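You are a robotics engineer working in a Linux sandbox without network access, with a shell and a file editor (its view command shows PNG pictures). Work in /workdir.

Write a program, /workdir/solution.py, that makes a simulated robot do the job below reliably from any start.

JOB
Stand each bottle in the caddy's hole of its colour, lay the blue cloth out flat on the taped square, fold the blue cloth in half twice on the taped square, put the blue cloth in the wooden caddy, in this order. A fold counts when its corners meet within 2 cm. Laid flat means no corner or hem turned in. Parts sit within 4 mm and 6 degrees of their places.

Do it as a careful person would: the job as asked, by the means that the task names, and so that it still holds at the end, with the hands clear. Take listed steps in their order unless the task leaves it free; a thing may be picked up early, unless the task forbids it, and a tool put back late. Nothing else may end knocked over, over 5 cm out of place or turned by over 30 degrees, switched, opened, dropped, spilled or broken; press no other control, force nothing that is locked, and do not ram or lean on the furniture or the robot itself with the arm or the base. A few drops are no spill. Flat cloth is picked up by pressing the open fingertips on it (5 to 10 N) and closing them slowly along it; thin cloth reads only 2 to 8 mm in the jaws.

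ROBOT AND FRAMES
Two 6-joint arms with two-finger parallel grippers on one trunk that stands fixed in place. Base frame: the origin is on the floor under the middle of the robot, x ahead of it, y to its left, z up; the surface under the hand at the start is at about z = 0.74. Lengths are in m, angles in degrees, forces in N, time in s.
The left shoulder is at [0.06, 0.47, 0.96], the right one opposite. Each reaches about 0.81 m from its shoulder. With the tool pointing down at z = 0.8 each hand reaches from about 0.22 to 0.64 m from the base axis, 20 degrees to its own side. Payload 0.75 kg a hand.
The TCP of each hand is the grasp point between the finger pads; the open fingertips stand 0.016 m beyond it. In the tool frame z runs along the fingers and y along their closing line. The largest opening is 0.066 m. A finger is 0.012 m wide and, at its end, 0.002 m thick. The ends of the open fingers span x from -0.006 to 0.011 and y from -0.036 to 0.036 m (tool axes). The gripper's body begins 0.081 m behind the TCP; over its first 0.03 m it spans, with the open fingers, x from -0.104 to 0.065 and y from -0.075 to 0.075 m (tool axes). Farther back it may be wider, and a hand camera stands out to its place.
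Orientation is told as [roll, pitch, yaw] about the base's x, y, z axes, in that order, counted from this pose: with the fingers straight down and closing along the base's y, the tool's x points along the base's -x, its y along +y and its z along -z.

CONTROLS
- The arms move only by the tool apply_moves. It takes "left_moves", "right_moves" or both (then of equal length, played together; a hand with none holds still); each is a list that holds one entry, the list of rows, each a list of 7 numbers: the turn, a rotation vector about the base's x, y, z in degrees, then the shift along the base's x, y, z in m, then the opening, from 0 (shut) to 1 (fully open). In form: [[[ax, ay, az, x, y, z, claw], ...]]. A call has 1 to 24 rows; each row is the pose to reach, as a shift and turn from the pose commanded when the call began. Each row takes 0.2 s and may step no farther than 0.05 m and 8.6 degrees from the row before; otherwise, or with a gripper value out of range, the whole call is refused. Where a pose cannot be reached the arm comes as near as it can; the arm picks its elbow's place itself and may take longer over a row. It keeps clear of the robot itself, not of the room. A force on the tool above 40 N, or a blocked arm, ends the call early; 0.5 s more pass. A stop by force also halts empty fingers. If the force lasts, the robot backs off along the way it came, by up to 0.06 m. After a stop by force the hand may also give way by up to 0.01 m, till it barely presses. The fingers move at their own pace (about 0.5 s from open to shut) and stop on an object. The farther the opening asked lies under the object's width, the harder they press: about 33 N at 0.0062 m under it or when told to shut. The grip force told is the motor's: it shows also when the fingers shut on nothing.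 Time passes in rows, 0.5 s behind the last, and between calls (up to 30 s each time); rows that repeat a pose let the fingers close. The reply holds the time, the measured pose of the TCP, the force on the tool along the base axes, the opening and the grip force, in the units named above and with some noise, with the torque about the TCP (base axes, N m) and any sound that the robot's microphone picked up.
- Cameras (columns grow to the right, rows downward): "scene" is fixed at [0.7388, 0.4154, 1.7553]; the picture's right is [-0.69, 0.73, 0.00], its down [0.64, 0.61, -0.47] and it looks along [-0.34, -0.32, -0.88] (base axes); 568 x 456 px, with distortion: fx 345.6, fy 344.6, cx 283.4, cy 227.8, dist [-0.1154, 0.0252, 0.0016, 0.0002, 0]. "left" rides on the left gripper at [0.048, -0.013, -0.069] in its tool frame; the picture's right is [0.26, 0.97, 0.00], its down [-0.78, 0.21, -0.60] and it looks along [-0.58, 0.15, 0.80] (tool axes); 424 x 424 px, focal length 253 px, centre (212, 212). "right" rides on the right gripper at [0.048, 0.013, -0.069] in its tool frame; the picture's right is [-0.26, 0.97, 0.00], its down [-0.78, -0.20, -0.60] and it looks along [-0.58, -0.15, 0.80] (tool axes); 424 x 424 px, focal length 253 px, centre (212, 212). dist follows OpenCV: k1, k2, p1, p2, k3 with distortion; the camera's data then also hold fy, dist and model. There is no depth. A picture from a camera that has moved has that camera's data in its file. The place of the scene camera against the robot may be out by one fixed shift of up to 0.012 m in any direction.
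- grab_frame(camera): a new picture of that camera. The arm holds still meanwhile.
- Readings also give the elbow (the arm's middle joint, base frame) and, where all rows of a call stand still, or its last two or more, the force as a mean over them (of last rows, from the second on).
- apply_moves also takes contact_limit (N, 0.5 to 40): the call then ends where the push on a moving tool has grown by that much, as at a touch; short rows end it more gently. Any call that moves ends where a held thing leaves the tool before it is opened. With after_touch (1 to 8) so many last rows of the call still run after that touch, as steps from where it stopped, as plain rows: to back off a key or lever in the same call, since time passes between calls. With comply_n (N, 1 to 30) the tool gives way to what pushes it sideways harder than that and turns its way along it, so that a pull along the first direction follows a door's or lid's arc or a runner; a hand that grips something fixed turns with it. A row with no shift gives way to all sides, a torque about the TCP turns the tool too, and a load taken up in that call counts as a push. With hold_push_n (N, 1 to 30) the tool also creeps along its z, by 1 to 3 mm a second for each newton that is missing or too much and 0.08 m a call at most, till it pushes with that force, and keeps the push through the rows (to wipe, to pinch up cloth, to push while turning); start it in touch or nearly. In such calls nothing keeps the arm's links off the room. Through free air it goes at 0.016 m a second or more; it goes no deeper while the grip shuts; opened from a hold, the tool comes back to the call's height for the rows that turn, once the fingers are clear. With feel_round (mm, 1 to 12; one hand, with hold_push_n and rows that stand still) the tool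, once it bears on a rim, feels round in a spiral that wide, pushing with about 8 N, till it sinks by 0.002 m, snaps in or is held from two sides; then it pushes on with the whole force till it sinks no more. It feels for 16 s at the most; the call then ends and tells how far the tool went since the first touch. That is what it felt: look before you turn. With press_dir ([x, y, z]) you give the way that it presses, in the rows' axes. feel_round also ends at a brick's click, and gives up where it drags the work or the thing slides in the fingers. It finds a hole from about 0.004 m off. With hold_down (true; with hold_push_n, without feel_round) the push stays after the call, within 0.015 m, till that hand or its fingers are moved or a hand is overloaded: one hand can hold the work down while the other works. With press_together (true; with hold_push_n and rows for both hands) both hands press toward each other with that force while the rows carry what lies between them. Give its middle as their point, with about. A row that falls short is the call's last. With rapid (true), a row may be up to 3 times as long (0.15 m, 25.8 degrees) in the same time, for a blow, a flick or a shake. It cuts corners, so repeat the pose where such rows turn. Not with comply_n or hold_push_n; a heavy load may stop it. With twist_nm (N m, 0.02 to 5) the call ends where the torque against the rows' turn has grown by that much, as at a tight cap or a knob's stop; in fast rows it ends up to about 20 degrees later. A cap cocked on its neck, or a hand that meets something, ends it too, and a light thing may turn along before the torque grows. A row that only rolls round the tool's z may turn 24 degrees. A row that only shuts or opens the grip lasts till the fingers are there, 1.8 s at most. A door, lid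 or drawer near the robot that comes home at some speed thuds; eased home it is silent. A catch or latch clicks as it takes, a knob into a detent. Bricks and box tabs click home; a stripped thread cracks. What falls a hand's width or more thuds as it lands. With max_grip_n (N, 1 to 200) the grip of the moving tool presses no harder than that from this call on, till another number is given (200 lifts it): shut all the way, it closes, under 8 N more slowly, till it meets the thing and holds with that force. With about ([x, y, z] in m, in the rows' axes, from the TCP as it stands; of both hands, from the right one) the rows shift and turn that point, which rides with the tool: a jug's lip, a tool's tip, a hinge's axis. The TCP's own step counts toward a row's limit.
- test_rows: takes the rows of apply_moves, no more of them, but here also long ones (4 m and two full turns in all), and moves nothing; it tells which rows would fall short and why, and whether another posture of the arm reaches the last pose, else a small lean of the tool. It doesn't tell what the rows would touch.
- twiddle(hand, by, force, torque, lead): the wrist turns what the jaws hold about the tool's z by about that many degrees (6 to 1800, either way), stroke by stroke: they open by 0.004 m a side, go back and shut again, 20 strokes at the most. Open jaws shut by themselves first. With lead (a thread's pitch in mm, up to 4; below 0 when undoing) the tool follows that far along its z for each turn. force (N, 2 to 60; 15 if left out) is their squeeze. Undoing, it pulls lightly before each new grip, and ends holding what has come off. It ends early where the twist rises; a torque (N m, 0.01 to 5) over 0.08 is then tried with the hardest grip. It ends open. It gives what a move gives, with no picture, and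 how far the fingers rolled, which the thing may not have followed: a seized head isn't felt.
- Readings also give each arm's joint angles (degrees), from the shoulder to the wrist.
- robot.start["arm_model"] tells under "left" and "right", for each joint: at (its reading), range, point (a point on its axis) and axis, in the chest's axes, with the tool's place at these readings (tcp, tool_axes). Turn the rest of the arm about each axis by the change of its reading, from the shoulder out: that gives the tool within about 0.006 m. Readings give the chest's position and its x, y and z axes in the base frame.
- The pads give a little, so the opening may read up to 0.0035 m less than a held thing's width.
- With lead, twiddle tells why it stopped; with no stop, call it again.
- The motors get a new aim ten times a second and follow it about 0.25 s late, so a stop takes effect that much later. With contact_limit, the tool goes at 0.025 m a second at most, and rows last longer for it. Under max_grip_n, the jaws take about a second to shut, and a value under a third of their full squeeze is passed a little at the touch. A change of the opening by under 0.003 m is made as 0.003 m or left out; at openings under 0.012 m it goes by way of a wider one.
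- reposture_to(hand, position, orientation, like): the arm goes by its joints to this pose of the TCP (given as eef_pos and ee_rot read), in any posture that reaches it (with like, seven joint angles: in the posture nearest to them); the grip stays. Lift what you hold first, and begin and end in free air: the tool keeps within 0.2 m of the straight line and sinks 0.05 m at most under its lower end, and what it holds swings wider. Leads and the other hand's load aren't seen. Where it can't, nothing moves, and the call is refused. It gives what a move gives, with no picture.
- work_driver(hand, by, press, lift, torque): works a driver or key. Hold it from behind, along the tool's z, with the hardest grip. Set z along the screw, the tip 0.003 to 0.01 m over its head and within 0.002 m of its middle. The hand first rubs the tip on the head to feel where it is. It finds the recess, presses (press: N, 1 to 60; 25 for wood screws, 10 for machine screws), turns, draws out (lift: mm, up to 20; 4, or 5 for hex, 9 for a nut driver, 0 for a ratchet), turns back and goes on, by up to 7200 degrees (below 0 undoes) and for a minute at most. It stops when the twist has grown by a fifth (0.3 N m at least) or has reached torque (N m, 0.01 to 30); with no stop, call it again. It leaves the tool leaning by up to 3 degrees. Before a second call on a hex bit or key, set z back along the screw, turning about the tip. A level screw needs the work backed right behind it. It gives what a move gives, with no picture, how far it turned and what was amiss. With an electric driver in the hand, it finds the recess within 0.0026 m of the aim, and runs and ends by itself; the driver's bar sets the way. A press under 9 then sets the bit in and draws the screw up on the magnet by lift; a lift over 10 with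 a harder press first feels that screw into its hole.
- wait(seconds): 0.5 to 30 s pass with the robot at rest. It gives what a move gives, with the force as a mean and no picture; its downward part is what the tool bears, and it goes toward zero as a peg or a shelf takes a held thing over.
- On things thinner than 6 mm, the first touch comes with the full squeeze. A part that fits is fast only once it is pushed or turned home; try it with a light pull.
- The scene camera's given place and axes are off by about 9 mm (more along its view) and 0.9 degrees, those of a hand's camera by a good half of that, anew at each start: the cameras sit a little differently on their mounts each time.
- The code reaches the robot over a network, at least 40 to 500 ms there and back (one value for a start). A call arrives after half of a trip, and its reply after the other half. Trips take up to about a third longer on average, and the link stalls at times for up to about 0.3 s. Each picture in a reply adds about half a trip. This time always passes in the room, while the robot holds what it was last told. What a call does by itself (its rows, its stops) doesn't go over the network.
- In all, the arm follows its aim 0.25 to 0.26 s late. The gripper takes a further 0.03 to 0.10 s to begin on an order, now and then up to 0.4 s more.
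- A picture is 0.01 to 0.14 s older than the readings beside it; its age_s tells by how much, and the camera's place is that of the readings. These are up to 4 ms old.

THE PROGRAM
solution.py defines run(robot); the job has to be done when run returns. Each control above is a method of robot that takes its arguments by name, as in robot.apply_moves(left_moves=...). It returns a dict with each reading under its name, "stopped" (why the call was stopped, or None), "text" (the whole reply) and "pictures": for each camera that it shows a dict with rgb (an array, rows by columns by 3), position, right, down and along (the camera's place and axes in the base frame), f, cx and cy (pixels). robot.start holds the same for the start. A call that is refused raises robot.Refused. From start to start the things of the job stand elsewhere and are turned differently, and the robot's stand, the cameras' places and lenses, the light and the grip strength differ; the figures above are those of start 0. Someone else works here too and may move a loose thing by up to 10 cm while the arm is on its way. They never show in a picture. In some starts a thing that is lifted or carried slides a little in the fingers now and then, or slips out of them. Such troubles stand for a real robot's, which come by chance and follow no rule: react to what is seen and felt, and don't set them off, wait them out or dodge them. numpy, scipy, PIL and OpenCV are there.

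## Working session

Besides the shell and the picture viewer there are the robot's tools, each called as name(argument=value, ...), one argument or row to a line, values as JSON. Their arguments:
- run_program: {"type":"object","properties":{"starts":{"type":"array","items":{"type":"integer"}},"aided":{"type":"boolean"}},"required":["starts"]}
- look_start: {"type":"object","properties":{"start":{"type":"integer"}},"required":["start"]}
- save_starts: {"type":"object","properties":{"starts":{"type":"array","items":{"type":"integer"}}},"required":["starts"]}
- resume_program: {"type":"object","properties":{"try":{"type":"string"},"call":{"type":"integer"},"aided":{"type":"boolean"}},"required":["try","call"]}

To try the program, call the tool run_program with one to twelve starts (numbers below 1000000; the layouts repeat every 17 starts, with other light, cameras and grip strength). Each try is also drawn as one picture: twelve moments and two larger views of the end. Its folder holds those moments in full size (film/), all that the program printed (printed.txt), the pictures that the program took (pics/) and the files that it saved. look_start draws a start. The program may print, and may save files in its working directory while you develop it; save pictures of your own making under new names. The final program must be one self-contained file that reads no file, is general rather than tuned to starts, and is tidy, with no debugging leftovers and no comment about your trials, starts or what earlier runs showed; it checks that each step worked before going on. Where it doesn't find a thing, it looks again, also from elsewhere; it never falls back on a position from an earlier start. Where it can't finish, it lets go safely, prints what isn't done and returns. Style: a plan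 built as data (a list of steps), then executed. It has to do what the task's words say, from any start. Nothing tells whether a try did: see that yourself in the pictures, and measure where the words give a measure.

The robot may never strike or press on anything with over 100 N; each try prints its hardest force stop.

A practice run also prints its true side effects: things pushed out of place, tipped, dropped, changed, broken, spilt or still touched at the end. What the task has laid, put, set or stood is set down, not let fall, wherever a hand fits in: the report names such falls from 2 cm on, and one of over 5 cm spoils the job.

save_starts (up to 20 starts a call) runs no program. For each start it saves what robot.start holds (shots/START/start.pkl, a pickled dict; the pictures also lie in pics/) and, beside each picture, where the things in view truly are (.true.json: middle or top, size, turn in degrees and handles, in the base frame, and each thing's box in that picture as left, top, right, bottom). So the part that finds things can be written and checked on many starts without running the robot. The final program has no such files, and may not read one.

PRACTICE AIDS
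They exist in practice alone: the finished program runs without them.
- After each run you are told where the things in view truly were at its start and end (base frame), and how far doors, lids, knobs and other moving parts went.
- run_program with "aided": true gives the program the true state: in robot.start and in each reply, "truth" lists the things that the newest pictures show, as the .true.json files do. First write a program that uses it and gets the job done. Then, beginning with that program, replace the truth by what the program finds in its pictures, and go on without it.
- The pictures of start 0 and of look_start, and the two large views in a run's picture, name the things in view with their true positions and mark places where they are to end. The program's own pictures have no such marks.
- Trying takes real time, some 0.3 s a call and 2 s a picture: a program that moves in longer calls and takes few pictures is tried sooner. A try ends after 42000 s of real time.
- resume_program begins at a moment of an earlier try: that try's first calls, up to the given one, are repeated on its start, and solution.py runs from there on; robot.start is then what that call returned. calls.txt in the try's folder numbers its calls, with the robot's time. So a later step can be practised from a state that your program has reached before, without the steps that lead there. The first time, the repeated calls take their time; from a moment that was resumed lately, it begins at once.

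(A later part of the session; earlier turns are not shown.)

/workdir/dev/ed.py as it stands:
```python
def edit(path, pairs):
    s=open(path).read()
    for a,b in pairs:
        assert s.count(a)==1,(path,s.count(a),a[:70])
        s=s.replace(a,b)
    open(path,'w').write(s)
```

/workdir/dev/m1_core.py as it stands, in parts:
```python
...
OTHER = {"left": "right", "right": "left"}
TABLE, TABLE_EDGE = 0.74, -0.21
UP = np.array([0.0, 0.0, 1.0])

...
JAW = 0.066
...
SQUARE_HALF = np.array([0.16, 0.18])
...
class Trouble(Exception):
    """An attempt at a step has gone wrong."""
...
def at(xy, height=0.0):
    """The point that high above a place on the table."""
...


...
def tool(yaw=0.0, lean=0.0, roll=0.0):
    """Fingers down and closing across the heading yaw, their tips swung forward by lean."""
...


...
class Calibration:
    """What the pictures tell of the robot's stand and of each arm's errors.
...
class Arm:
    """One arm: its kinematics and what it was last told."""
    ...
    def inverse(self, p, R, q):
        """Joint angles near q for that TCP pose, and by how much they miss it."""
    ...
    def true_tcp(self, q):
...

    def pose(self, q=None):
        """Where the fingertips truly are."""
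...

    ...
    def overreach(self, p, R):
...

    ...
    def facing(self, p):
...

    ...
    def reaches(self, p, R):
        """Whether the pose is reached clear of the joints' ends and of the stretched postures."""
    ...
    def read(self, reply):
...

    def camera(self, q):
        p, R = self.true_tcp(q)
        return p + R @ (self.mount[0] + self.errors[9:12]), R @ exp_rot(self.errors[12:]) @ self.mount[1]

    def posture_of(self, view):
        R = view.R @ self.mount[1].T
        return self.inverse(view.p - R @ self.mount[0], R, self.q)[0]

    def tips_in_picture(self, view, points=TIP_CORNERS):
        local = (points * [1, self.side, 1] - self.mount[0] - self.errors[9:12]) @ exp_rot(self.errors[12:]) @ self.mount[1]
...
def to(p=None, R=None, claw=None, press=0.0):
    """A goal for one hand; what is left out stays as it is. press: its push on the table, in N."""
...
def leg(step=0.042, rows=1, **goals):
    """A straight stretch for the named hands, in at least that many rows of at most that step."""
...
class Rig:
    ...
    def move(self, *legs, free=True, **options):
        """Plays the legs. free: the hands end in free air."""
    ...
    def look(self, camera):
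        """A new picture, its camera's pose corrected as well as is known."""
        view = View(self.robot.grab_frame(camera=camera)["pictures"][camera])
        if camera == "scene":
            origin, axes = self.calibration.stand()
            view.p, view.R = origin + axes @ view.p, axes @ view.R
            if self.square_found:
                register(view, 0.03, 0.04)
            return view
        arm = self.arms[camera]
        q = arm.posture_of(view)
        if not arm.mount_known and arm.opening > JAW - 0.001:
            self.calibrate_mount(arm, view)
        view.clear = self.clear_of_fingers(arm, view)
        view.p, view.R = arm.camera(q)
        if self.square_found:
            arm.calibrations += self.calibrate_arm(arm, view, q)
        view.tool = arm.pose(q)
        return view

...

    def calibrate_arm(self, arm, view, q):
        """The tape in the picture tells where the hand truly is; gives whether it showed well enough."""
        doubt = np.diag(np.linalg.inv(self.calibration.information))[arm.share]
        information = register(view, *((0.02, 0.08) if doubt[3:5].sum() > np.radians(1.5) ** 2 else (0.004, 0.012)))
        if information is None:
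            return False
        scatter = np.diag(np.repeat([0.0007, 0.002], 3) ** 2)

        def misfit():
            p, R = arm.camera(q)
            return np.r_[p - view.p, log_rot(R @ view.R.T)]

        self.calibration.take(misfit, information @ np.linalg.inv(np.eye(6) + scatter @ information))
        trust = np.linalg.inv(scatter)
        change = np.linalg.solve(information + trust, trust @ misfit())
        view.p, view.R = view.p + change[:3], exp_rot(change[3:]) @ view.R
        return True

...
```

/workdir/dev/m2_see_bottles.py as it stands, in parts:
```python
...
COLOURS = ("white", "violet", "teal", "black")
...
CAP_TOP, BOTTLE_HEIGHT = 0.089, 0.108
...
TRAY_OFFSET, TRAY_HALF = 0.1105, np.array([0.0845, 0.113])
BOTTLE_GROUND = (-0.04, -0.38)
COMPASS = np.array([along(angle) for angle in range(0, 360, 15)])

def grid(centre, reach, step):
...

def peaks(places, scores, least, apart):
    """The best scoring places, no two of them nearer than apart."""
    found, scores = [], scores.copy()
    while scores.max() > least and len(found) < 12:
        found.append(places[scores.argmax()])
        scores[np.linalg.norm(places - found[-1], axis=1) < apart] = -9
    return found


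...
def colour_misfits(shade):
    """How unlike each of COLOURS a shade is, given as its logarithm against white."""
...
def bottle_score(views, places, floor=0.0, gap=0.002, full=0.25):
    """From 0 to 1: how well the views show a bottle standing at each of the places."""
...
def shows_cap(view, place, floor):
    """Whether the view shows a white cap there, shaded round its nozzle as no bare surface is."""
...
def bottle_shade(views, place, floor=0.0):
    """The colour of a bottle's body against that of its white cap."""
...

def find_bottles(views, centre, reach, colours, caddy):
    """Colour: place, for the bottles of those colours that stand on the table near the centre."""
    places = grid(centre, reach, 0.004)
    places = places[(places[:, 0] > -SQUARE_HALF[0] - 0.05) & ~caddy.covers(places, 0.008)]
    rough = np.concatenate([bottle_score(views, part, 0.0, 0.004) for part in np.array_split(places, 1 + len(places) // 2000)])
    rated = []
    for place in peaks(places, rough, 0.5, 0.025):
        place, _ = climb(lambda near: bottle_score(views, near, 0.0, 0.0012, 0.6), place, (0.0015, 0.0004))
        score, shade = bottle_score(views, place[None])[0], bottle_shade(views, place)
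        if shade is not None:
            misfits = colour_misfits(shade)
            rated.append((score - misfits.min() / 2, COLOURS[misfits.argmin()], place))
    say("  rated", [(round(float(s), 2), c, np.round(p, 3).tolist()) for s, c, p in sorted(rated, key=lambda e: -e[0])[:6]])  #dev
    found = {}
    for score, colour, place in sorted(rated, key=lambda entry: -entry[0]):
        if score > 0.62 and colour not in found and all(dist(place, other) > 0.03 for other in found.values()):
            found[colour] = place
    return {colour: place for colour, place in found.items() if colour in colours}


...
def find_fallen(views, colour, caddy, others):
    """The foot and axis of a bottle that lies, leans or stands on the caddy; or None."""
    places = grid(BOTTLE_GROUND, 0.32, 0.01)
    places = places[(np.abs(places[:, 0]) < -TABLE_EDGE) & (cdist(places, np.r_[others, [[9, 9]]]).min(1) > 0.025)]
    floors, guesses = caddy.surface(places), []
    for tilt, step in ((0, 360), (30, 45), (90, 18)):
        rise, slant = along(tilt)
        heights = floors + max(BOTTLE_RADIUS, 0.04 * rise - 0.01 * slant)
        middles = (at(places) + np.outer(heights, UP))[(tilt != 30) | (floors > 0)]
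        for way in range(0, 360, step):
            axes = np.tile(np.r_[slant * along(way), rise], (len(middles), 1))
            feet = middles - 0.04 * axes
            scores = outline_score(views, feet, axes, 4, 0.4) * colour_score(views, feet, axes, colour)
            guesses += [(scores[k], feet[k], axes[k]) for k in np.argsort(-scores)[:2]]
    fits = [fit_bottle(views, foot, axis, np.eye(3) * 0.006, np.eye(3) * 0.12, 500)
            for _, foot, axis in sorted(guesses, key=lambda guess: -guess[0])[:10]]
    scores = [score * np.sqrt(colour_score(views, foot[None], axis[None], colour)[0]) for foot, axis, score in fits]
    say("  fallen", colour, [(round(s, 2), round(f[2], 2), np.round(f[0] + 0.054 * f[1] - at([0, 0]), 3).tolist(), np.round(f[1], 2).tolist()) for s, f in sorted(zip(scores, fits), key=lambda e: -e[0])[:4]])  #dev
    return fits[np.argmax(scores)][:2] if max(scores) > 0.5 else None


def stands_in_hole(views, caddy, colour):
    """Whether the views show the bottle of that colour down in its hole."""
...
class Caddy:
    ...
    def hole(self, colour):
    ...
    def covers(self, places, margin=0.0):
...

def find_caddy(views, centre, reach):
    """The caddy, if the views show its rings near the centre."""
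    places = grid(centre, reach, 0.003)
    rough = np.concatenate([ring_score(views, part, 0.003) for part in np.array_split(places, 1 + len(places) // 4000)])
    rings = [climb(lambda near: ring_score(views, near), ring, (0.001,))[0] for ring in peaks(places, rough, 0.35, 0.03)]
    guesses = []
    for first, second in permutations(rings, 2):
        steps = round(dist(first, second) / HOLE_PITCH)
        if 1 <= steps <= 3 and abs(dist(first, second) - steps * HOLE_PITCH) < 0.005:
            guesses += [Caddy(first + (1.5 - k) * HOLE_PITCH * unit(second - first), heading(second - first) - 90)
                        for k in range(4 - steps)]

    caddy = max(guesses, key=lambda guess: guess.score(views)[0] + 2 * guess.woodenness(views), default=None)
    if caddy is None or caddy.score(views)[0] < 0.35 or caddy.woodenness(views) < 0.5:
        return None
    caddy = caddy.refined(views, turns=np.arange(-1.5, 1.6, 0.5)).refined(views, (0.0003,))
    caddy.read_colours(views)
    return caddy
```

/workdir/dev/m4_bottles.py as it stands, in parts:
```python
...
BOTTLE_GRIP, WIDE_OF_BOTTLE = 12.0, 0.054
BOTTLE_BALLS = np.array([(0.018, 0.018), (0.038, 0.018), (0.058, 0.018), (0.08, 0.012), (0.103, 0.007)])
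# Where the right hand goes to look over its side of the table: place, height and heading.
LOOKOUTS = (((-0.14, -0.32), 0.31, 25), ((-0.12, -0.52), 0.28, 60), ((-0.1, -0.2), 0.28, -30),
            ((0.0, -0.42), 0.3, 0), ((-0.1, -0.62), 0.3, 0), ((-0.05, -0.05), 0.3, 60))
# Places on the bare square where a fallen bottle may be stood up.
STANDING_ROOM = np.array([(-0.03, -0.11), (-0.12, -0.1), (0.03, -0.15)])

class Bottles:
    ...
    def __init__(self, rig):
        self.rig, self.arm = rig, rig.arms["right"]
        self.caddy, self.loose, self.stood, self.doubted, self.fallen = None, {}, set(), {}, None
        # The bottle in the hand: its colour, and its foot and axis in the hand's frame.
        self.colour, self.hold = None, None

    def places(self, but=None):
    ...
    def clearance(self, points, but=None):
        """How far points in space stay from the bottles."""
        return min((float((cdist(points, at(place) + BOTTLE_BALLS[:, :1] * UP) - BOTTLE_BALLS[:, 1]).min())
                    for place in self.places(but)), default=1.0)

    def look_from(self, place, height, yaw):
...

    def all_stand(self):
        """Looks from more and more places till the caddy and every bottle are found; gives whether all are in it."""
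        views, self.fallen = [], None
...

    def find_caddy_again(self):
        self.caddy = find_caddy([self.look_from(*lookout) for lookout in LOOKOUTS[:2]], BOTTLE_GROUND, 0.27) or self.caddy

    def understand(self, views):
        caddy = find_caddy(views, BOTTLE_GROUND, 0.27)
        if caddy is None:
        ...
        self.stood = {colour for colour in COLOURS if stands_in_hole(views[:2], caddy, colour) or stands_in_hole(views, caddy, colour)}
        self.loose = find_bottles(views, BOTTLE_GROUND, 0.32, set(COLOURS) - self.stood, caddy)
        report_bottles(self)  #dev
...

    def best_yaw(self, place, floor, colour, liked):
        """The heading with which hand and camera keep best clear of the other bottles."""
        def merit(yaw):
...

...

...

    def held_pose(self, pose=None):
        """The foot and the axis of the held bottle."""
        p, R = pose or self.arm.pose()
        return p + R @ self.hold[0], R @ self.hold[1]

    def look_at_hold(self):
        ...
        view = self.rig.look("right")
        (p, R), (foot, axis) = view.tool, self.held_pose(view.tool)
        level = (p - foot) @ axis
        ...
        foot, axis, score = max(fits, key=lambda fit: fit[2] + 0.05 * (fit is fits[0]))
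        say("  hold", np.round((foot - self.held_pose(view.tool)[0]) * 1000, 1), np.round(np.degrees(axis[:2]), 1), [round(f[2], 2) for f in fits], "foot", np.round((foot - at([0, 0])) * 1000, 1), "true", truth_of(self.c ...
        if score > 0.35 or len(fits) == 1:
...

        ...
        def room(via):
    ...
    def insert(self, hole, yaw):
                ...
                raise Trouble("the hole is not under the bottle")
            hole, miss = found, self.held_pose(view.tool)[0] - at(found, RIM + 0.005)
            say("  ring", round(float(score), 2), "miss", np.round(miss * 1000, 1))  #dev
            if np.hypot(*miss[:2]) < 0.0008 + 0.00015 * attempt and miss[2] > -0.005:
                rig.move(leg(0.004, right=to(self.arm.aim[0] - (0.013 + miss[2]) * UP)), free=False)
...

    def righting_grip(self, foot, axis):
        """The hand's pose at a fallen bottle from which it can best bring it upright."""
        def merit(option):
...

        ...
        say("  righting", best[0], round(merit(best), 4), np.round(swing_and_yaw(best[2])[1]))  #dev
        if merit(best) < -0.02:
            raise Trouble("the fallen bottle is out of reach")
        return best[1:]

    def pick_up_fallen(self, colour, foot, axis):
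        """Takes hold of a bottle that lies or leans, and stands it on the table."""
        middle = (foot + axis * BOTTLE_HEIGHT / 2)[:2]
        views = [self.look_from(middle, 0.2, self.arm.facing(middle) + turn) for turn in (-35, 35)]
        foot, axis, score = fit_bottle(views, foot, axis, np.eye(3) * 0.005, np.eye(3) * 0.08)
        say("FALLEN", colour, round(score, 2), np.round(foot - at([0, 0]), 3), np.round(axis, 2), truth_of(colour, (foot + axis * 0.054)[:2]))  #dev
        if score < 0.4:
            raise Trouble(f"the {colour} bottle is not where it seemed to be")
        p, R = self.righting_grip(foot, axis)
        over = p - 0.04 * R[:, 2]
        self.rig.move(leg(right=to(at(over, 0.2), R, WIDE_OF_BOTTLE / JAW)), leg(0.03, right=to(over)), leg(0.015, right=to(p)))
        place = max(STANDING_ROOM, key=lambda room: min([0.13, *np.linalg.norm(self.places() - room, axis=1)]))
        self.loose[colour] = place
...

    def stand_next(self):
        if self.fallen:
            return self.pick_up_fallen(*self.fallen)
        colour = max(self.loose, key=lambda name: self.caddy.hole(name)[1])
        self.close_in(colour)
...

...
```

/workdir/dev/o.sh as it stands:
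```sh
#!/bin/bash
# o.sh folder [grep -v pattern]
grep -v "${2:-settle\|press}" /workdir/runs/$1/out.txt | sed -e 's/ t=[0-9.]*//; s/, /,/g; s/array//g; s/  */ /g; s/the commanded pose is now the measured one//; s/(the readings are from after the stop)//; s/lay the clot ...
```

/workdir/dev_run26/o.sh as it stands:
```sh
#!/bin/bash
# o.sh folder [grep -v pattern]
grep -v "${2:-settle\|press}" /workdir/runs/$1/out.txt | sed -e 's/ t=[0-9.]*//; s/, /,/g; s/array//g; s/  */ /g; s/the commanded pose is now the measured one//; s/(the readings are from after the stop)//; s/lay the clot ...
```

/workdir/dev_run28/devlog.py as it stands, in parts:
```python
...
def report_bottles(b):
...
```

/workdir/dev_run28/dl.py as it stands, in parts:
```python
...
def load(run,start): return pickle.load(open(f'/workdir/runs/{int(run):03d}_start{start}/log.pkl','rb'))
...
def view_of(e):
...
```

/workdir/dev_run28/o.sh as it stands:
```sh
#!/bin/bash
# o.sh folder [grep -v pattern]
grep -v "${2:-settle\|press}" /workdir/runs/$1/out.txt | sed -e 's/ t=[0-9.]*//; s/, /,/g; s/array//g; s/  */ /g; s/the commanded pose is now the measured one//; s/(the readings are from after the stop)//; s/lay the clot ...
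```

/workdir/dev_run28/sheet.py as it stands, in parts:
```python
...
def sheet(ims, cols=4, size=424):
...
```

```bash
cd /workdir/dev && python3 - <<'E'
from ed import edit
edit('m1_core.py',[
("TABLE, TABLE_EDGE = 0.74, -0.21\n","# The table's height, its edge toward the robot (x) and the wall on its right (y).\nTABLE, TABLE_EDGE, WALL = 0.74, -0.21, -0.685\n"),
('''    def posture_of(self, view):
        R = view.R @ self.mount[1].T
        return self.inverse(view.p - R @ self.mount[0], R, self.q)[0]

''',''),
('''    def camera(self, q):
        p, R = self.true_tcp(q)
''','''    def camera(self):
        p, R = self.true_tcp(self.q)
'''),
("        q = arm.posture_of(view)\n",""),
("view.p, view.R = arm.camera(q)","view.p, view.R = arm.camera()"),
("arm.calibrations += self.calibrate_arm(arm, view, q)\n        view.tool = arm.pose(q)\n","arm.calibrations += self.calibrate_arm(arm, view)\n        view.tool = arm.pose()  #dev\n"),
("def calibrate_arm(self, arm, view, q):","def calibrate_arm(self, arm, view):"),
("            p, R = arm.camera(q)\n","            p, R = arm.camera()\n"),
])
edit('m2_see_bottles.py',[
('''def peaks(places''','''def bottle_ground(step):
    """A grid over the part of the table where a bottle may be."""
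    places = grid((0.0, -0.24), 0.44, step)
    return places[(places[:, 0] > TABLE_EDGE) & (places[:, 0] < 0.28)]


def peaks(places'''),
('''def find_bottles(views, centre, reach, colours, caddy):
    """Colour: place, for the bottles of those colours that stand on the table near the centre."""
    places = grid(centre, reach, 0.004)
    places = places[(places[:, 0] > -SQUARE_HALF[0] - 0.05) & ~caddy.covers(places, 0.008)]
''','''def find_bottles(views, colours, caddy):
    """Colour: place, for the bottles of those colours that stand on the table."""
    places = bottle_ground(0.004)
    places = places[~caddy.covers(places, 0.008)]
'''),
('''    places = grid(BOTTLE_GROUND, 0.32, 0.01)
    places = places[(np.abs(places[:, 0]) < -TABLE_EDGE) & (cdist(places, np.r_[others, [[9, 9]]]).min(1) > 0.025)]
''','''    places = bottle_ground(0.01)
    places = places[cdist(places, np.r_[others, [[9, 9]]]).min(1) > 0.025]
'''),
("BOTTLE_GROUND = (-0.04, -0.38)\n",""),
('''def find_caddy(views, centre, reach):
    """The caddy, if the views show its rings near the centre."""
    places = grid(centre, reach, 0.003)
''','''def find_caddy(views):
    """The caddy, if the views show its rings."""
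    places = grid((-0.04, -0.38), 0.27, 0.003)
'''),
])
edit('m4_bottles.py',[
("((-0.1, -0.62), 0.3, 0), ((-0.05, -0.05), 0.3, 60))","((-0.1, -0.57), 0.3, 0), ((-0.15, -0.08), 0.3, 0), ((-0.05, -0.1), 0.3, 70))"),
('''        """How far points in space stay from the bottles."""
        return min((float((cdist(points, at(place) + BOTTLE_BALLS[:, :1] * UP) - BOTTLE_BALLS[:, 1]).min())
                    for place in self.places(but)), default=1.0)
''','''        """How far points in space stay from the bottles and the wall."""
        gaps = [(cdist(points, at(place) + BOTTLE_BALLS[:, :1] * UP) - BOTTLE_BALLS[:, 1]).min() for place in self.places(but)]
        return float(min([points[:, 1].min() - WALL, *gaps]))
'''),
("find_caddy([self.look_from(*lookout) for lookout in LOOKOUTS[:2]], BOTTLE_GROUND, 0.27)","find_caddy([self.look_from(*lookout) for lookout in LOOKOUTS[:2]])"),
("find_caddy(views, BOTTLE_GROUND, 0.27)","find_caddy(views)"),
("find_bottles(views, BOTTLE_GROUND, 0.32, set","find_bottles(views, set"),
('''    def held_pose(self, pose=None):
        """The foot and the axis of the held bottle."""
        p, R = pose or self.arm.pose()''','''    def held_pose(self, pose=None):
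        """The foot and the axis of the held bottle."""
        p, R = pose or self.arm.pose()'''),
("(p, R), (foot, axis) = view.tool, self.held_pose(view.tool)","(p, R), (foot, axis) = self.arm.pose(), self.held_pose()"),
("self.held_pose(view.tool)[0]) * 1000","self.held_pose()[0]) * 1000"),
("self.held_pose(view.tool)[0] - at(found","self.held_pose()[0] - at(found"),
("< 0.0008 + 0.00015 * attempt","< 0.001 + 0.00013 * attempt"),
('''        """The hand's pose at a fallen bottle from which it can best bring it upright."""''','''        """The hand's pose at a fallen bottle from which it can best bring it upright; None if there is no room."""'''),
('''        if merit(best) < -0.02:
            raise Trouble("the fallen bottle is out of reach")
        return best[1:]
''','''        return best[1:] if merit(best) > -0.007 else None
'''),
('''        middle = (foot + axis * BOTTLE_HEIGHT / 2)[:2]
        views = [self.look_from(middle, 0.2, self.arm.facing(middle) + turn) for turn in (-35, 35)]
''','''        middle = np.maximum((foot + axis * BOTTLE_HEIGHT / 2)[:2], [TABLE_EDGE, WALL + 0.14])
        views = [self.look_from(middle, 0.2, self.arm.facing(middle) + turn) for turn in (-35, 35)]
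'''),
('''        if score < 0.4:
            raise Trouble(f"the {colour} bottle is not where it seemed to be")
        p, R = self.righting_grip(foot, axis)
        over = p - 0.04 * R[:, 2]
        self.rig.move(leg(right=to(at(over, 0.2), R, WIDE_OF_BOTTLE / JAW)), leg(0.03, right=to(over)), leg(0.015, right=to(p)))
''','''        grip = score > 0.4 and self.righting_grip(foot, axis)
        if not grip:
            raise Trouble(f"the fingers cannot get at the fallen {colour} bottle")
        (p, R), self.rightings = grip, self.rightings + 1
        over = p - 0.04 * R[:, 2]
        self.rig.move(leg(right=to(at(over, 0.2), R, WIDE_OF_BOTTLE / JAW)), leg(0.02, right=to(over)), leg(0.008, right=to(p)))
'''),
('''        if self.fallen:
            return self.pick_up_fallen(*self.fallen)
''','''        if self.fallen and self.rightings < 5 and self.righting_grip(*self.fallen[1:]):
            return self.pick_up_fallen(*self.fallen)
        if not self.loose:
            raise Trouble("a fallen bottle is out of reach")
'''),
("        self.colour, self.hold = None, None\n","        self.colour, self.hold, self.rightings = None, None, 0\n"),
])
E
cat > t68.py <<'E'
from dl import *
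import time
def truth_of(*a): return None
for run,s in [(32,3),(32,4),(32,8),(32,11)]:
    L=load(run,s); es=L[-6:]; vs=[view_of(e) for e in es]; t=time.time()
    caddy=find_caddy(vs); T={c:(np.round(np.array(es[-1]['truth'][c+' squeeze bottle']['centre'])-es[0]['origin']-[0,0,TABLE],3).tolist(),es[-1]['truth'][c+' squeeze bottle']['tilt']) for c in COLOURS}
    stood={c for c in COLOURS if stands_in_hole(vs,caddy,c)}; loose=find_bottles(vs,set(COLOURS)-stood,caddy)
    print(s,stood,loose,round(time.time()-t,1))
    for c in set(COLOURS)-stood-set(loose):
        others=np.array([caddy.hole(c) for c in stood]+list(loose.values())).reshape(-1,2); t=time.time()
        print('   ',c,T[c],find_fallen(vs,c,caddy,others),round(time.time()-t,1))
E
python3 t68.py
```

```text
3 {'white', 'teal', 'violet'} {} 6.5
    black ([-0.101, -0.096, 0.017], 90) None 14.6
4 {'teal', 'black'} {} 5.9
    white ([-0.09, 0.13, 0.017], 90) None 15.6
    violet ([-0.067, -0.322, 0.059], 0) (array([-0.0668, -0.3145,  0.7534]), array([-0.0042, -0.0783,  0.9969])) 14.5
8 {'teal', 'violet', 'black'} {} 5.3
    white ([-0.03, -0.119, 0.054], 0) None 14.7
11 {'white', 'teal', 'violet'} {} 7.3
    black ([-0.033, -0.116, 0.054], 0) None 19.4
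```

```bash
cd /workdir/dev && python3 - <<'E'
from dl import *
ims=[]
for s in (3,4,8):
    ims+=[np.ascontiguousarray(view_of(e).rgb[...,::-1]) for e in load(32,s)[-6:]]
cv2.imwrite('/workdir/tmp/sheet.png',np.vstack([np.hstack([cv2.resize(i,(300,300),interpolation=cv2.INTER_AREA) for i in ims[k:k+6]]) for k in (0,6,12)]))
E
grep "in hole" ../runs/032_start4/out.txt | tail -22 | cut -c1-100
```

```text
[233 t=599.0]   in hole black 0.72 [1.31 0.65 0.75 0.13]
[239 t=621.5]   in hole white 0.49 [0.28 0.88 0.82 1.35]
[239 t=621.5]   in hole white 0.49 [0.28 0.88 0.82 1.35]
[239 t=621.5]   in hole violet 0.78 [1.33 0.   1.41 0.51]
[239 t=621.5]   in hole teal 0.74 [1.47 1.22 0.   0.88]
[239 t=621.5]   in hole black 0.72 [1.35 0.72 0.75 0.16]
[241 t=627.0]   in hole white 0.48 [0.19 0.78 0.76 1.2 ]
[241 t=627.0]   in hole violet 0.78 [1.28 0.   1.33 0.46]
[241 t=627.0]   in hole teal 0.74 [1.47 1.25 0.   0.88]
[241 t=627.0]   in hole black 0.72 [1.35 0.71 0.75 0.16]
[243 t=632.0]   in hole white 0.48 [0.2  0.77 0.77 1.22]
[243 t=632.0]   in hole violet 0.78 [1.34 0.   1.41 0.51]
[243 t=632.0]   in hole teal 0.74 [1.49 1.28 0.   0.9 ]
[243 t=632.0]   in hole black 0.73 [1.32 0.71 0.74 0.15]
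[245 t=637.7]   in hole white 0.48 [0.2  0.77 0.77 1.23]
[245 t=637.7]   in hole violet 0.78 [1.33 0.   1.41 0.51]
[245 t=637.7]   in hole teal 0.74 [1.49 1.28 0.   0.9 ]
[245 t=637.7]   in hole black 0.73 [1.33 0.71 0.73 0.15]
[247 t=646.7]   in hole white 0.48 [0.2  0.77 0.77 1.23]
[247 t=646.7]   in hole violet 0.78 [1.33 0.   1.41 0.51]
[247 t=646.7]   in hole teal 0.74 [1.49 1.28 0.   0.9 ]
[247 t=646.7]   in hole black 0.73 [1.33 0.71 0.73 0.15]
```

View /workdir/tmp/sheet.png

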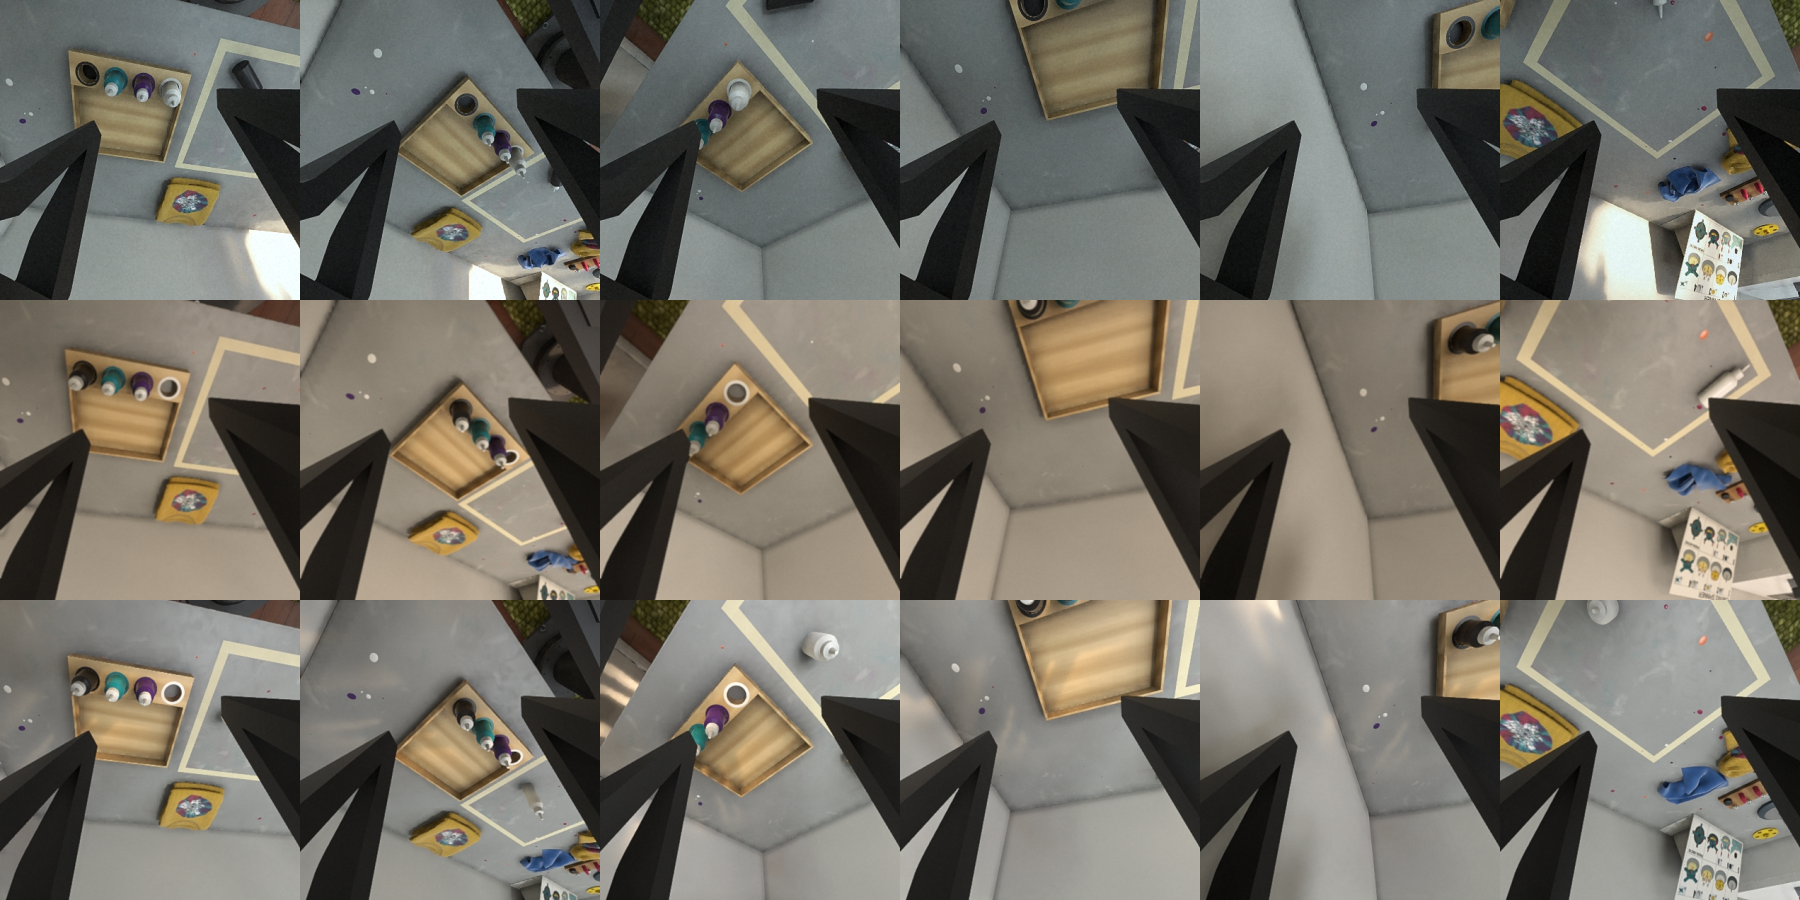

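```bash
cd /workdir/dev && cat > t68.py <<'E'
from dl import *
import time
def truth_of(*a): return None
for run,s,c in [(32,8,'white'),(32,11,'black')]:
    L=load(run,s); es=L[-6:]; vs=[view_of(e) for e in es]
    P=(np.array(es[-1]['truth'][c+' squeeze bottle']['centre'])-es[0]['origin'])[:2]
    print(s,P,bottle_score(vs,P[None],0,0.004),bottle_score(vs,P[None]),[round(float(bottle_score([v],P[None])[0]),2) for v in vs],[shows_cap(v,P,0) for v in vs],bottle_shade(vs,P))
    sh=bottle_shade(vs,P)
    if sh is not None: print(colour_misfits(sh))
    find_bottles(vs,{c},find_caddy(vs))
E
V=1 python3 t68.py
```

```text
8 [-0.03  -0.119] [0.5466] [0.4934] [0.0, 0.53, 0.61, 0.0, 0.0, 0.22] [False, np.True_, np.True_, False, False, np.False_] [-0.2398 -0.2785 -0.3385]
[0.0992 0.6699 0.6774 0.8137]
  rated [(0.49, 'white', [-0.028, -0.118]), (0.47, 'white', [-0.154, -0.17]), (0.47, 'white', [-0.154, -0.14]), (0.19, 'white', [0.212, -0.175])]
11 [-0.033 -0.116] [0.2269] [0.1717] [0.15, -0.21, 0.0, -0.13, 0.0, 0.72] [np.False_, np.False_, False, np.False_, False, np.True_] [-1.6231 -1.6652 -1.6964]
[1.2851 0.6123 0.6843 0.0735]
  rated [(0.52, 'white', [-0.157, -0.175]), (0.27, 'white', [0.216, -0.173])]
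```

```bash
cd /workdir/dev && python3 - <<'E'
from ed import edit
s=open('m4_bottles.py').read()
a=s.index("LOOKOUTS = ("); b=s.index("# Places on the bare square")
s=s[:a]+'''LOOKOUTS = (((-0.14, -0.32), 0.31, 25), ((-0.12, -0.52), 0.28, 60), ((-0.1, -0.2), 0.28, -30),
            ((-0.16, -0.17), 0.3, 30), ((-0.13, -0.05), 0.3, -10), ((-0.08, -0.08), 0.3, 65),
            ((0.0, -0.3), 0.3, -15), ((-0.02, -0.55), 0.3, 15), ((-0.14, -0.56), 0.3, 0))
'''+s[b:]
a=s.index("    def all_stand"); b=s.index("    def best_yaw")
s=s[:a]+'''    def missing(self):
        return [colour for colour in COLOURS if colour not in self.stood and colour not in self.loose]

    def all_stand(self):
        """Looks from more and more places till the caddy and every bottle are found; gives whether all are in it."""
        views, caddy = [self.look_from(*LOOKOUTS[0])], None
        self.stood, self.loose, self.fallen = set(), {}, None
        for lookout in LOOKOUTS[1:]:
            views.append(self.look_from(*lookout))
            caddy = caddy or find_caddy(views)
            if caddy:
                self.caddy = caddy
                for some in [views, views[-2:]][:len(views) - 1]:
                    self.stood.update(colour for colour in self.missing() if stands_in_hole(some, caddy, colour))
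                    self.loose.update(find_bottles(some, self.missing(), caddy, self.places()))
                report_bottles(self)  #dev
                if not self.missing():
                    return not self.loose
        for colour, first in product(self.missing(), range(len(views) - 1)):
            if caddy and not self.fallen:
                pose = find_fallen(views[first:first + 2], colour, caddy, self.places())
                self.fallen = pose and (colour, *pose)
        if not self.loose and not self.fallen:
            raise Trouble("the caddy or a bottle is not to be seen")
        return False

    def find_caddy_again(self):
        self.caddy = find_caddy([self.look_from(*lookout) for lookout in LOOKOUTS[:2]]) or self.caddy

'''+s[b:]
open('m4_bottles.py','w').write(s)
edit('m2_see_bottles.py',[
('''def bottle_ground(step):
    """A grid over the part of the table where a bottle may be."""
    places = grid((0.0, -0.24), 0.44, step)
    return places[(places[:, 0] > TABLE_EDGE) & (places[:, 0] < 0.28)]
''','''def bottle_ground(step, others):
    """A grid over the part of the table where a bottle may be, beside the others."""
    places = grid((0.0, -0.24), 0.44, step)
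    free = cdist(places, others).min(1, initial=1.0) > 0.025
    return places[free & (places[:, 0] > TABLE_EDGE) & (places[:, 0] < 0.28)]
'''),
("def find_bottles(views, colours, caddy):","def find_bottles(views, colours, caddy, others):"),
("bottle_ground(0.004)","bottle_ground(0.004, others)"),
('''    places = bottle_ground(0.01)
    places = places[cdist(places, np.r_[others, [[9, 9]]]).min(1) > 0.025]
''','''    places = bottle_ground(0.01, others)
'''),
])
E
cat > t68.py <<'E'
from dl import *
import time
def truth_of(*a): return None
start=pickle.load(open('/workdir/runs/006_start0/calls.pkl','rb'))['start']
for bx in (-0.42,-0.482):
    c=Calibration(); c.rough_stand=np.array([bx,0,0]); a=Arm('right',start,c)
    print([(bool(a.reaches(at(p,h),tool(y))),round(a.overreach(at(p,h),tool(y)),3)) for p,h,y in LOOKOUTS])
for run,s in [(32,3),(32,4),(32,8),(32,11)]:
    L=load(run,s); es=L[-6:]; vs=[view_of(e) for e in es]; t=time.time()
    caddy=find_caddy(vs[:2]); T={c:(np.round(np.array(es[-1]['truth'][c+' squeeze bottle']['centre'])-es[0]['origin']-[0,0,TABLE],3).tolist(),es[-1]['truth'][c+' squeeze bottle']['tilt']) for c in COLOURS}
    stood={c for c in COLOURS if stands_in_hole(vs[:2],caddy,c)}; others=np.array([caddy.hole(c) for c in stood])
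    for c in set(COLOURS)-stood:
        print(s,c,T[c])
        for k in range(5):
            t=time.time(); f=find_fallen(vs[k:k+2],c,caddy,others)
            print('   ',k,find_bottles(vs[k:k+2],{c},caddy,others),f and np.round(f[0]+0.054*f[1]-[0,0,TABLE],3),round(time.time()-t,1))
E
python3 t68.py
```

```text
[(True, -0.178), (True, -0.216), (True, -0.12), (True, -0.117), (True, -0.022), (True, -0.019), (True, -0.088), (True, -0.126), (True, -0.204)]
[(True, -0.141), (True, -0.173), (True, -0.082), (True, -0.087), (False, 0.006), (False, 0.014), (True, -0.041), (True, -0.078), (True, -0.165)]
3 black ([-0.101, -0.096, 0.017], 90)
    0 {} None 6.6
    1 {} None 7.5
    2 {} None 7.5
    3 {} None 6.8
    4 {} None 7.0
4 white ([-0.09, 0.13, 0.017], 90)
    0 {} None 7.0
    1 {} None 7.2
    2 {} None 6.3
    3 {} None 6.9
    4 {} None 7.1
8 white ([-0.03, -0.119, 0.054], 0)
    0 {} None 8.4
    1 {} None 8.0
    2 {'white': array([-0.0284, -0.1185])} None 7.3
    3 {} None 7.5
    4 {} None 7.0Traceback (most recent call last):
  File "/workdir/dev/t68.py", line 11, in <module>
    stood={c for c in COLOURS if stands_in_hole(vs[:2],caddy,c)}; others=np.array([caddy.hole(c) for c in stood])
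                                 ~~~~~~~~~~~~~~^^^^^^^^^^^^^^^^
  File "m2_see_bottles.py", line 235, in stands_in_hole
    place, score = climb(lambda near: bottle_score(views, near, CADDY_FLOOR), caddy.hole(colour), (0.0012,))
                                                                              ^^^^^^^^^^
AttributeError: 'NoneType' object has no attribute 'hole'
```

```bash
cd /workdir/dev && ./o.sh 032_start11 | cut -c1-170 | grep -v "hold \|settle\|rated\|in hole\|ring" | tail -8; python3 - <<'E'
from dl import *
L=load(32,11); print([e['n'] for e in L[-14:]])
ims=[np.ascontiguousarray(view_of(e).rgb[...,::-1]) for e in L[-6:]]
cv2.imwrite('/workdir/tmp/sheet.png',np.hstack([cv2.resize(i,(300,300),interpolation=cv2.INTER_AREA) for i in ims]))
E
```

```text
[313] entered right p [-0.0664 -0.3794 0.8092] miss mm [-0.6 -0.7 -0.2] deg 0.2 F [0.6 0.6 3.2] op 0.0323
[315] bottom right p [-0.0664 -0.3792 0.7898] miss mm [-0.6 -0.5 -0.6] deg 0.4 F [1.8 1.4 2.7] op 0.0323
[321] BOTTLES caddy [-0.066 -0.3501] 0.0 btvw true [-0.0675 -0.351 0.756 ] stood {'teal': ([0.0,1.1],0.005,0),'white': ([-0.0,1.5],0.005,0),'violet': ([0.0,1.8],0.005,0)}
[323] close black 82 [ 1.1 -0.4] 0.56 true ([0.2,-1.3],0.0,0)
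[329] STOPPED stopped in row 8 (right hand): the held thing left the tool; 
[329] MISHAP stand each bottle in its hole stopped in row 8 (right hand): the held thing left the tool; 
[339] BOTTLES caddy [-0.0656 -0.3499] 1.0 btvw true [-0.0675 -0.351 0.756 ] stood {'teal': ([0.9,1.3],0.005,0),'white': ([-1.1,1.7],0.005,0),'violet': ([-0.1,2.0],0.005,0
[340] real seconds 3008
[306, 308, 310, 312, 314, 316, 319, 321, 323, 328, 331, 333, 337, 339]
```

View /workdir/tmp/sheet.png

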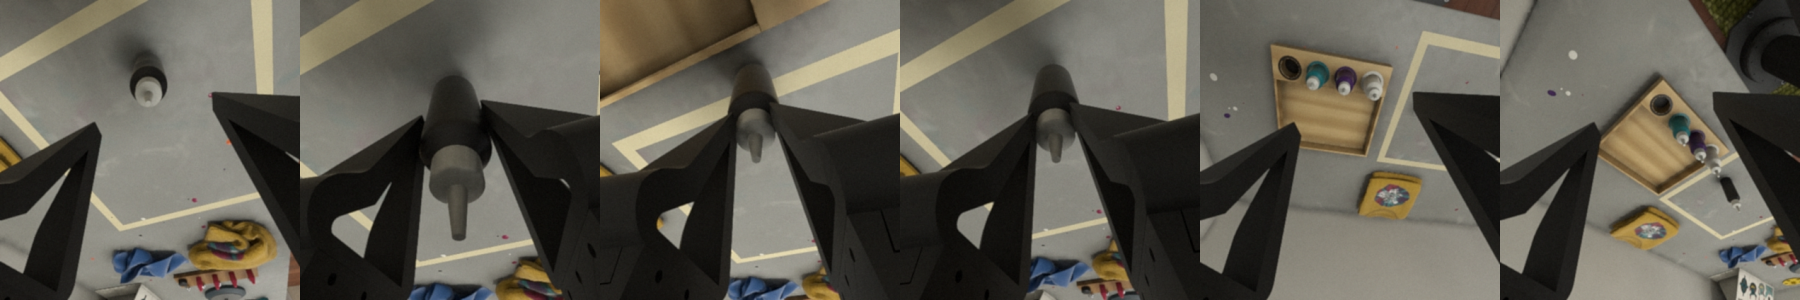

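```bash
cd /workdir/dev && cat t57.py; python3 t57.py 028 | cut -c1-200; cat t59.py; python3 t59.py 028 | cut -c1-220; cat t58.py
```

```text
"""fold-1 errors in the fold's frame: top minus bottom corner: (toward ridge, along ridge, up) for left and right end"""
import sys,re,glob,ast,numpy as np
def C(l): return np.array(ast.literal_eval(re.search(r'\[\[.*?\]\]',l).group(0)),float)
for run in sys.argv[1:]:
  for f in sorted(glob.glob(f'/workdir/runs/{run}_start*/out.txt')):
    L=open(f).read().split('\n')
    for i,l in enumerate(L):
        if 'FOLD 1' in l:
            pre=[x for x in L[:i] if 'SURVEY' in x][-1]; post=next((x for x in L[i:] if 'SURVEY' in x),None)
            if post is None: continue
            A,B=C(pre),C(post); P=l.strip().endswith('P')
            near=np.argsort(A[:,0])[:2]; far=np.argsort(A[:,0])[2:]
            near=near[np.argsort(-A[near,1])]; far=far[np.argsort(-A[far,1])]
            top,bot=(far,near) if P else (near,far)
            r=B[bot[0],:2]-B[bot[1],:2]; r/=np.linalg.norm(r); w=np.array([r[1],-r[0]])*(-1 if P else 1)
            d=B[top]-B[bot]
            ops=[x.split('op')[1].split()[0] for x in L[i:i+25] if ' shut ' in x][:2]
            print(f.split('/')[-2],'P' if P else 'Q',ops,[[int(round(x)) for x in (e[:2]@w,e[:2]@r,e[2])] for e in d],'flat z top',A[top,2].astype(int),'bot',A[bot,2].astype(int), pre.split('area')[1].replace(' ','')[4:])
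028_start36 Q ['2.5', '2.5'] [[-1, -10, 11], [-1, -1, 12]] flat z top [9 9] bot [11 17] [[257,277],-2,[3,15,5,11]]
028_start38 Q ['2.6', '2.6'] [[1, 6, 7], [3, 4, 7]] flat z top [1 6] bot [10  2] [[277,254],-6,[11,6,13,4]]
028_start38 Q ['2.6', '2.6'] [[-3, -7, 3], [4, -6, 4]] flat z top [6 3] bot [5 5] [[256,275],0,[5,13,4,9]]
028_start39 P ['2.7', '2.7'] [[2, -10, 1], [-16, -5, 5]] flat z top [6 3] bot [1 1] [[257,276],-3,[7,3,14,10]]
028_start40 Q ['2.4', '2.7'] [[2, 2, 7], [4, 0, 2]] flat z top [4 1] bot [ 1 11] [[256,275],-1,[7,8,8,4]]
028_start41 P ['2.6', '2.6'] [[-11, 0, 1], [-5, -5, 4]] flat z top [1 1] bot [ 4 12] [[275,255],-3,[12,4,9,5]]
028_start42 Q ['2.5', '2.5'] [[-3, 1, 3], [2, 0, 6]] flat z top [1 6] bot [3 1] [[255,275],-2,[5,6,7,5]]
028_start44 Q ['2.3', '2.5'] [[0, 1, 2], [-2, 2, 1]] flat z top [1 1] bot [1 1] [[258,274],7,[5,8,6,8]]
028_start46 Q ['2.6', '2.6'] [[2, -4, 3], [7, 6, 2]] flat z top [1 1] bot [6 1] [[275,257],5,[8,9,6,14]]
028_start46 Q ['2.6', '2.3'] [[3, -13, 14], [2, -1, 8]] flat z top [11 10] bot [3 1] [[276,255],-7,[8,10,12,15]]
"""fold 2: corners before and after, as (toward spine, along ridge toward hems, z) against their mean; order: layers from bottom"""
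import sys,re,glob,ast,numpy as np
from scipy.spatial.distance import cdist
def C(l): return np.array(ast.literal_eval(re.search(r'\[\[.*?\]\]',l).group(0)),float)
for run in sys.argv[1:]:
  for f in sorted(glob.glob(f'/workdir/runs/{run}_start*/out.txt')):
    L=open(f).read().split('\n')
    for i,l in enumerate(L):
        if 'FOLD 2' not in l: continue
        k=next((j for j in range(i,len(L)) if 'SURVEY' in L[j]),None)
        if k is None: continue
        ops=[x.split(' op')[1].split()[0] for x in L[i:k] if ' shut ' in x][:2]; F=[x.split(' F ')[1].split()[0] for x in L[i:k] if ' shut ' in x][:2]
        name=f.split('/')[-2].replace('_start',':')
        if any('MISHAP' in x for x in L[i:k]): print(name,l.split()[0],ops,F,'mishap'); continue
        f1=max((j for j in range(i) if 'FOLD 1' in L[j]),default=None)
        if f1 is None or L[f1].strip().endswith('P'): continue
        A=C([x for x in L[:f1] if 'SURVEY' in x][-1]); H=C([x for x in L[:i] if 'SURVEY' in x][-1]); B=C(L[k])
        near=np.argsort(A[:,0])[:2]; far=np.argsort(A[:,0])[2:]
        near=near[np.argsort(-A[near,1])]; far=far[np.argsort(-A[far,1])]
        # near hem ends up on top; the left end of the halved cloth goes underneath
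        order=[near[0],far[0],far[1],near[1]]
        h=[np.linalg.norm(H[near[j]]-H[far[j]]).round() for j in (0,1)]
        D=B[order]-[*B[:,:2].mean(0),0]
        print(name,l.split()[0],ops,F,'half',[int(x) for x in h],'x',D[:,0].round().astype(int),'y',D[:,1].round().astype(int),'z',D[:,2].astype(int),'=> %d/%d'%(cdist(B[:,:2],B[:,:2]).max(),cdist(B,B).max()),L[k].split('area')[1].replace(' ','')[4:])
028:36 [336 ['2.2', '0.0'] ['18.8', '9.4'] mishap
028:36 [353 ['2.5', '0.0'] ['22.9', '13.3'] mishap
028:36 [371 ['2.5', '0.0'] ['26.4', '13.9'] mishap
028:36 [389 ['13.1', '0.0'] ['22.9', '13.5'] mishap
028:36 [405 ['2.2', '4.7'] ['22.0', '14.3'] half [17, 10] x [ 17 -16 -16  14] y [ 17 -27 -19  28] z [1 1 1 7] => 62/62 [[163,144],11,[20,15,26,35]]
028:38 [328 ['2.6', '0.0'] ['19.4', '10.8'] mishap
028:38 [346 ['3.8', '0.0'] ['26.2', '12.4'] mishap
028:38 [365 ['3.5', '2.3'] ['25.3', '10.3'] half [5, 12] x [ 0 -8 -8 16] y [ -3 -10   6   6] z [ 2  3  1 12] => 28/29 [[134,146],0,[13,25,10,5]]
028:40 [255 ['2.7', '0.7'] ['23.3', '10.3'] mishap
028:40 [274 ['3.4', '2.0'] ['18.8', '12.2'] half [7, 4] x [ 9 -8 -3  3] y [ -2 -22  14  10] z [1 1 1 4] => 36/36 [[148,137],1,[15,18,10,7]]
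028:42 [205 ['4.8', '4.5'] ['17.7', '12.7'] half [4, 6] x [ 4  4 -4 -4] y [ 1 -2  2  0] z [ 1  2 10 15] => 8/15 [[142,129],0,[5,10,7,7]]
028:44 [280 ['4.4', '2.1'] ['19.0', '11.8'] half [2, 3] x [ 7  5 -7 -6] y [-1  2 -1 -1] z [1 3 2 4] => 14/14 [[141,129],4,[4,22,7,5]]
028:46 [303 ['3.6', '2.1'] ['25.1', '11.8'] half [5, 10] x [ 11   3 -10  -5] y [ 10   3  -2 -10] z [4 8 3 5] => 25/25 [[128,147],0,[4,31,14,13]]
028:46 [482 ['2.6', '4.9'] ['21.6', '13.0'] mishap
028:46 [501 ['3.9', '3.9'] ['17.3', '14.2'] half [24, 6] x [  0 -12  10   2] y [-2 -8  6  4] z [ 1  1  9 19] => 26/27 [[134,141],0,[10,11,11,12]]
"""stow: corner spread (xy max, 3d max) at survey, up, hang, set, end; pictures"""
from dl import *
import re
run=sys.argv[1]; ims=[]
for s in starts(run):
    f=f'/workdir/runs/{int(run):03d}_start{s}'
    if not os.path.exists(f+'/log.pkl'): continue
    T=open(f+'/out.txt').read(); ms=list(re.finditer(r'\[(\d+) t=[0-9.]+\] STOW',T))
    if not ms: continue
    L=load(run,s)
    for m in ms:
        n=int(m.group(1)); row=[]; op=re.search(r'shut.*? op ([0-9.]+)',T[m.end():]); op=op and op.group(1)
        seq=[[e for e in L if e['n']<=n][-1]]
        for tag in ('up','hangr','off','end'):
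            seq+=[e for e in L if e['tag']==tag and n<e['n']<n+30][:1]
        for e in seq:
            c=corners(e); row.append(f"{e['tag']} {cdist(c[:,:2],c[:,:2]).max()*1000:.0f}/{cdist(c,c).max()*1000:.0f}")
            if e['tag'] in('up','hangr') and len(sys.argv)>2: ims.append(draw(e,'raw',f's{s}'))
        print(s,n,'op',op,' | '.join(row))
if ims: save(ims,int(sys.argv[2]),int(sys.argv[3]))
```

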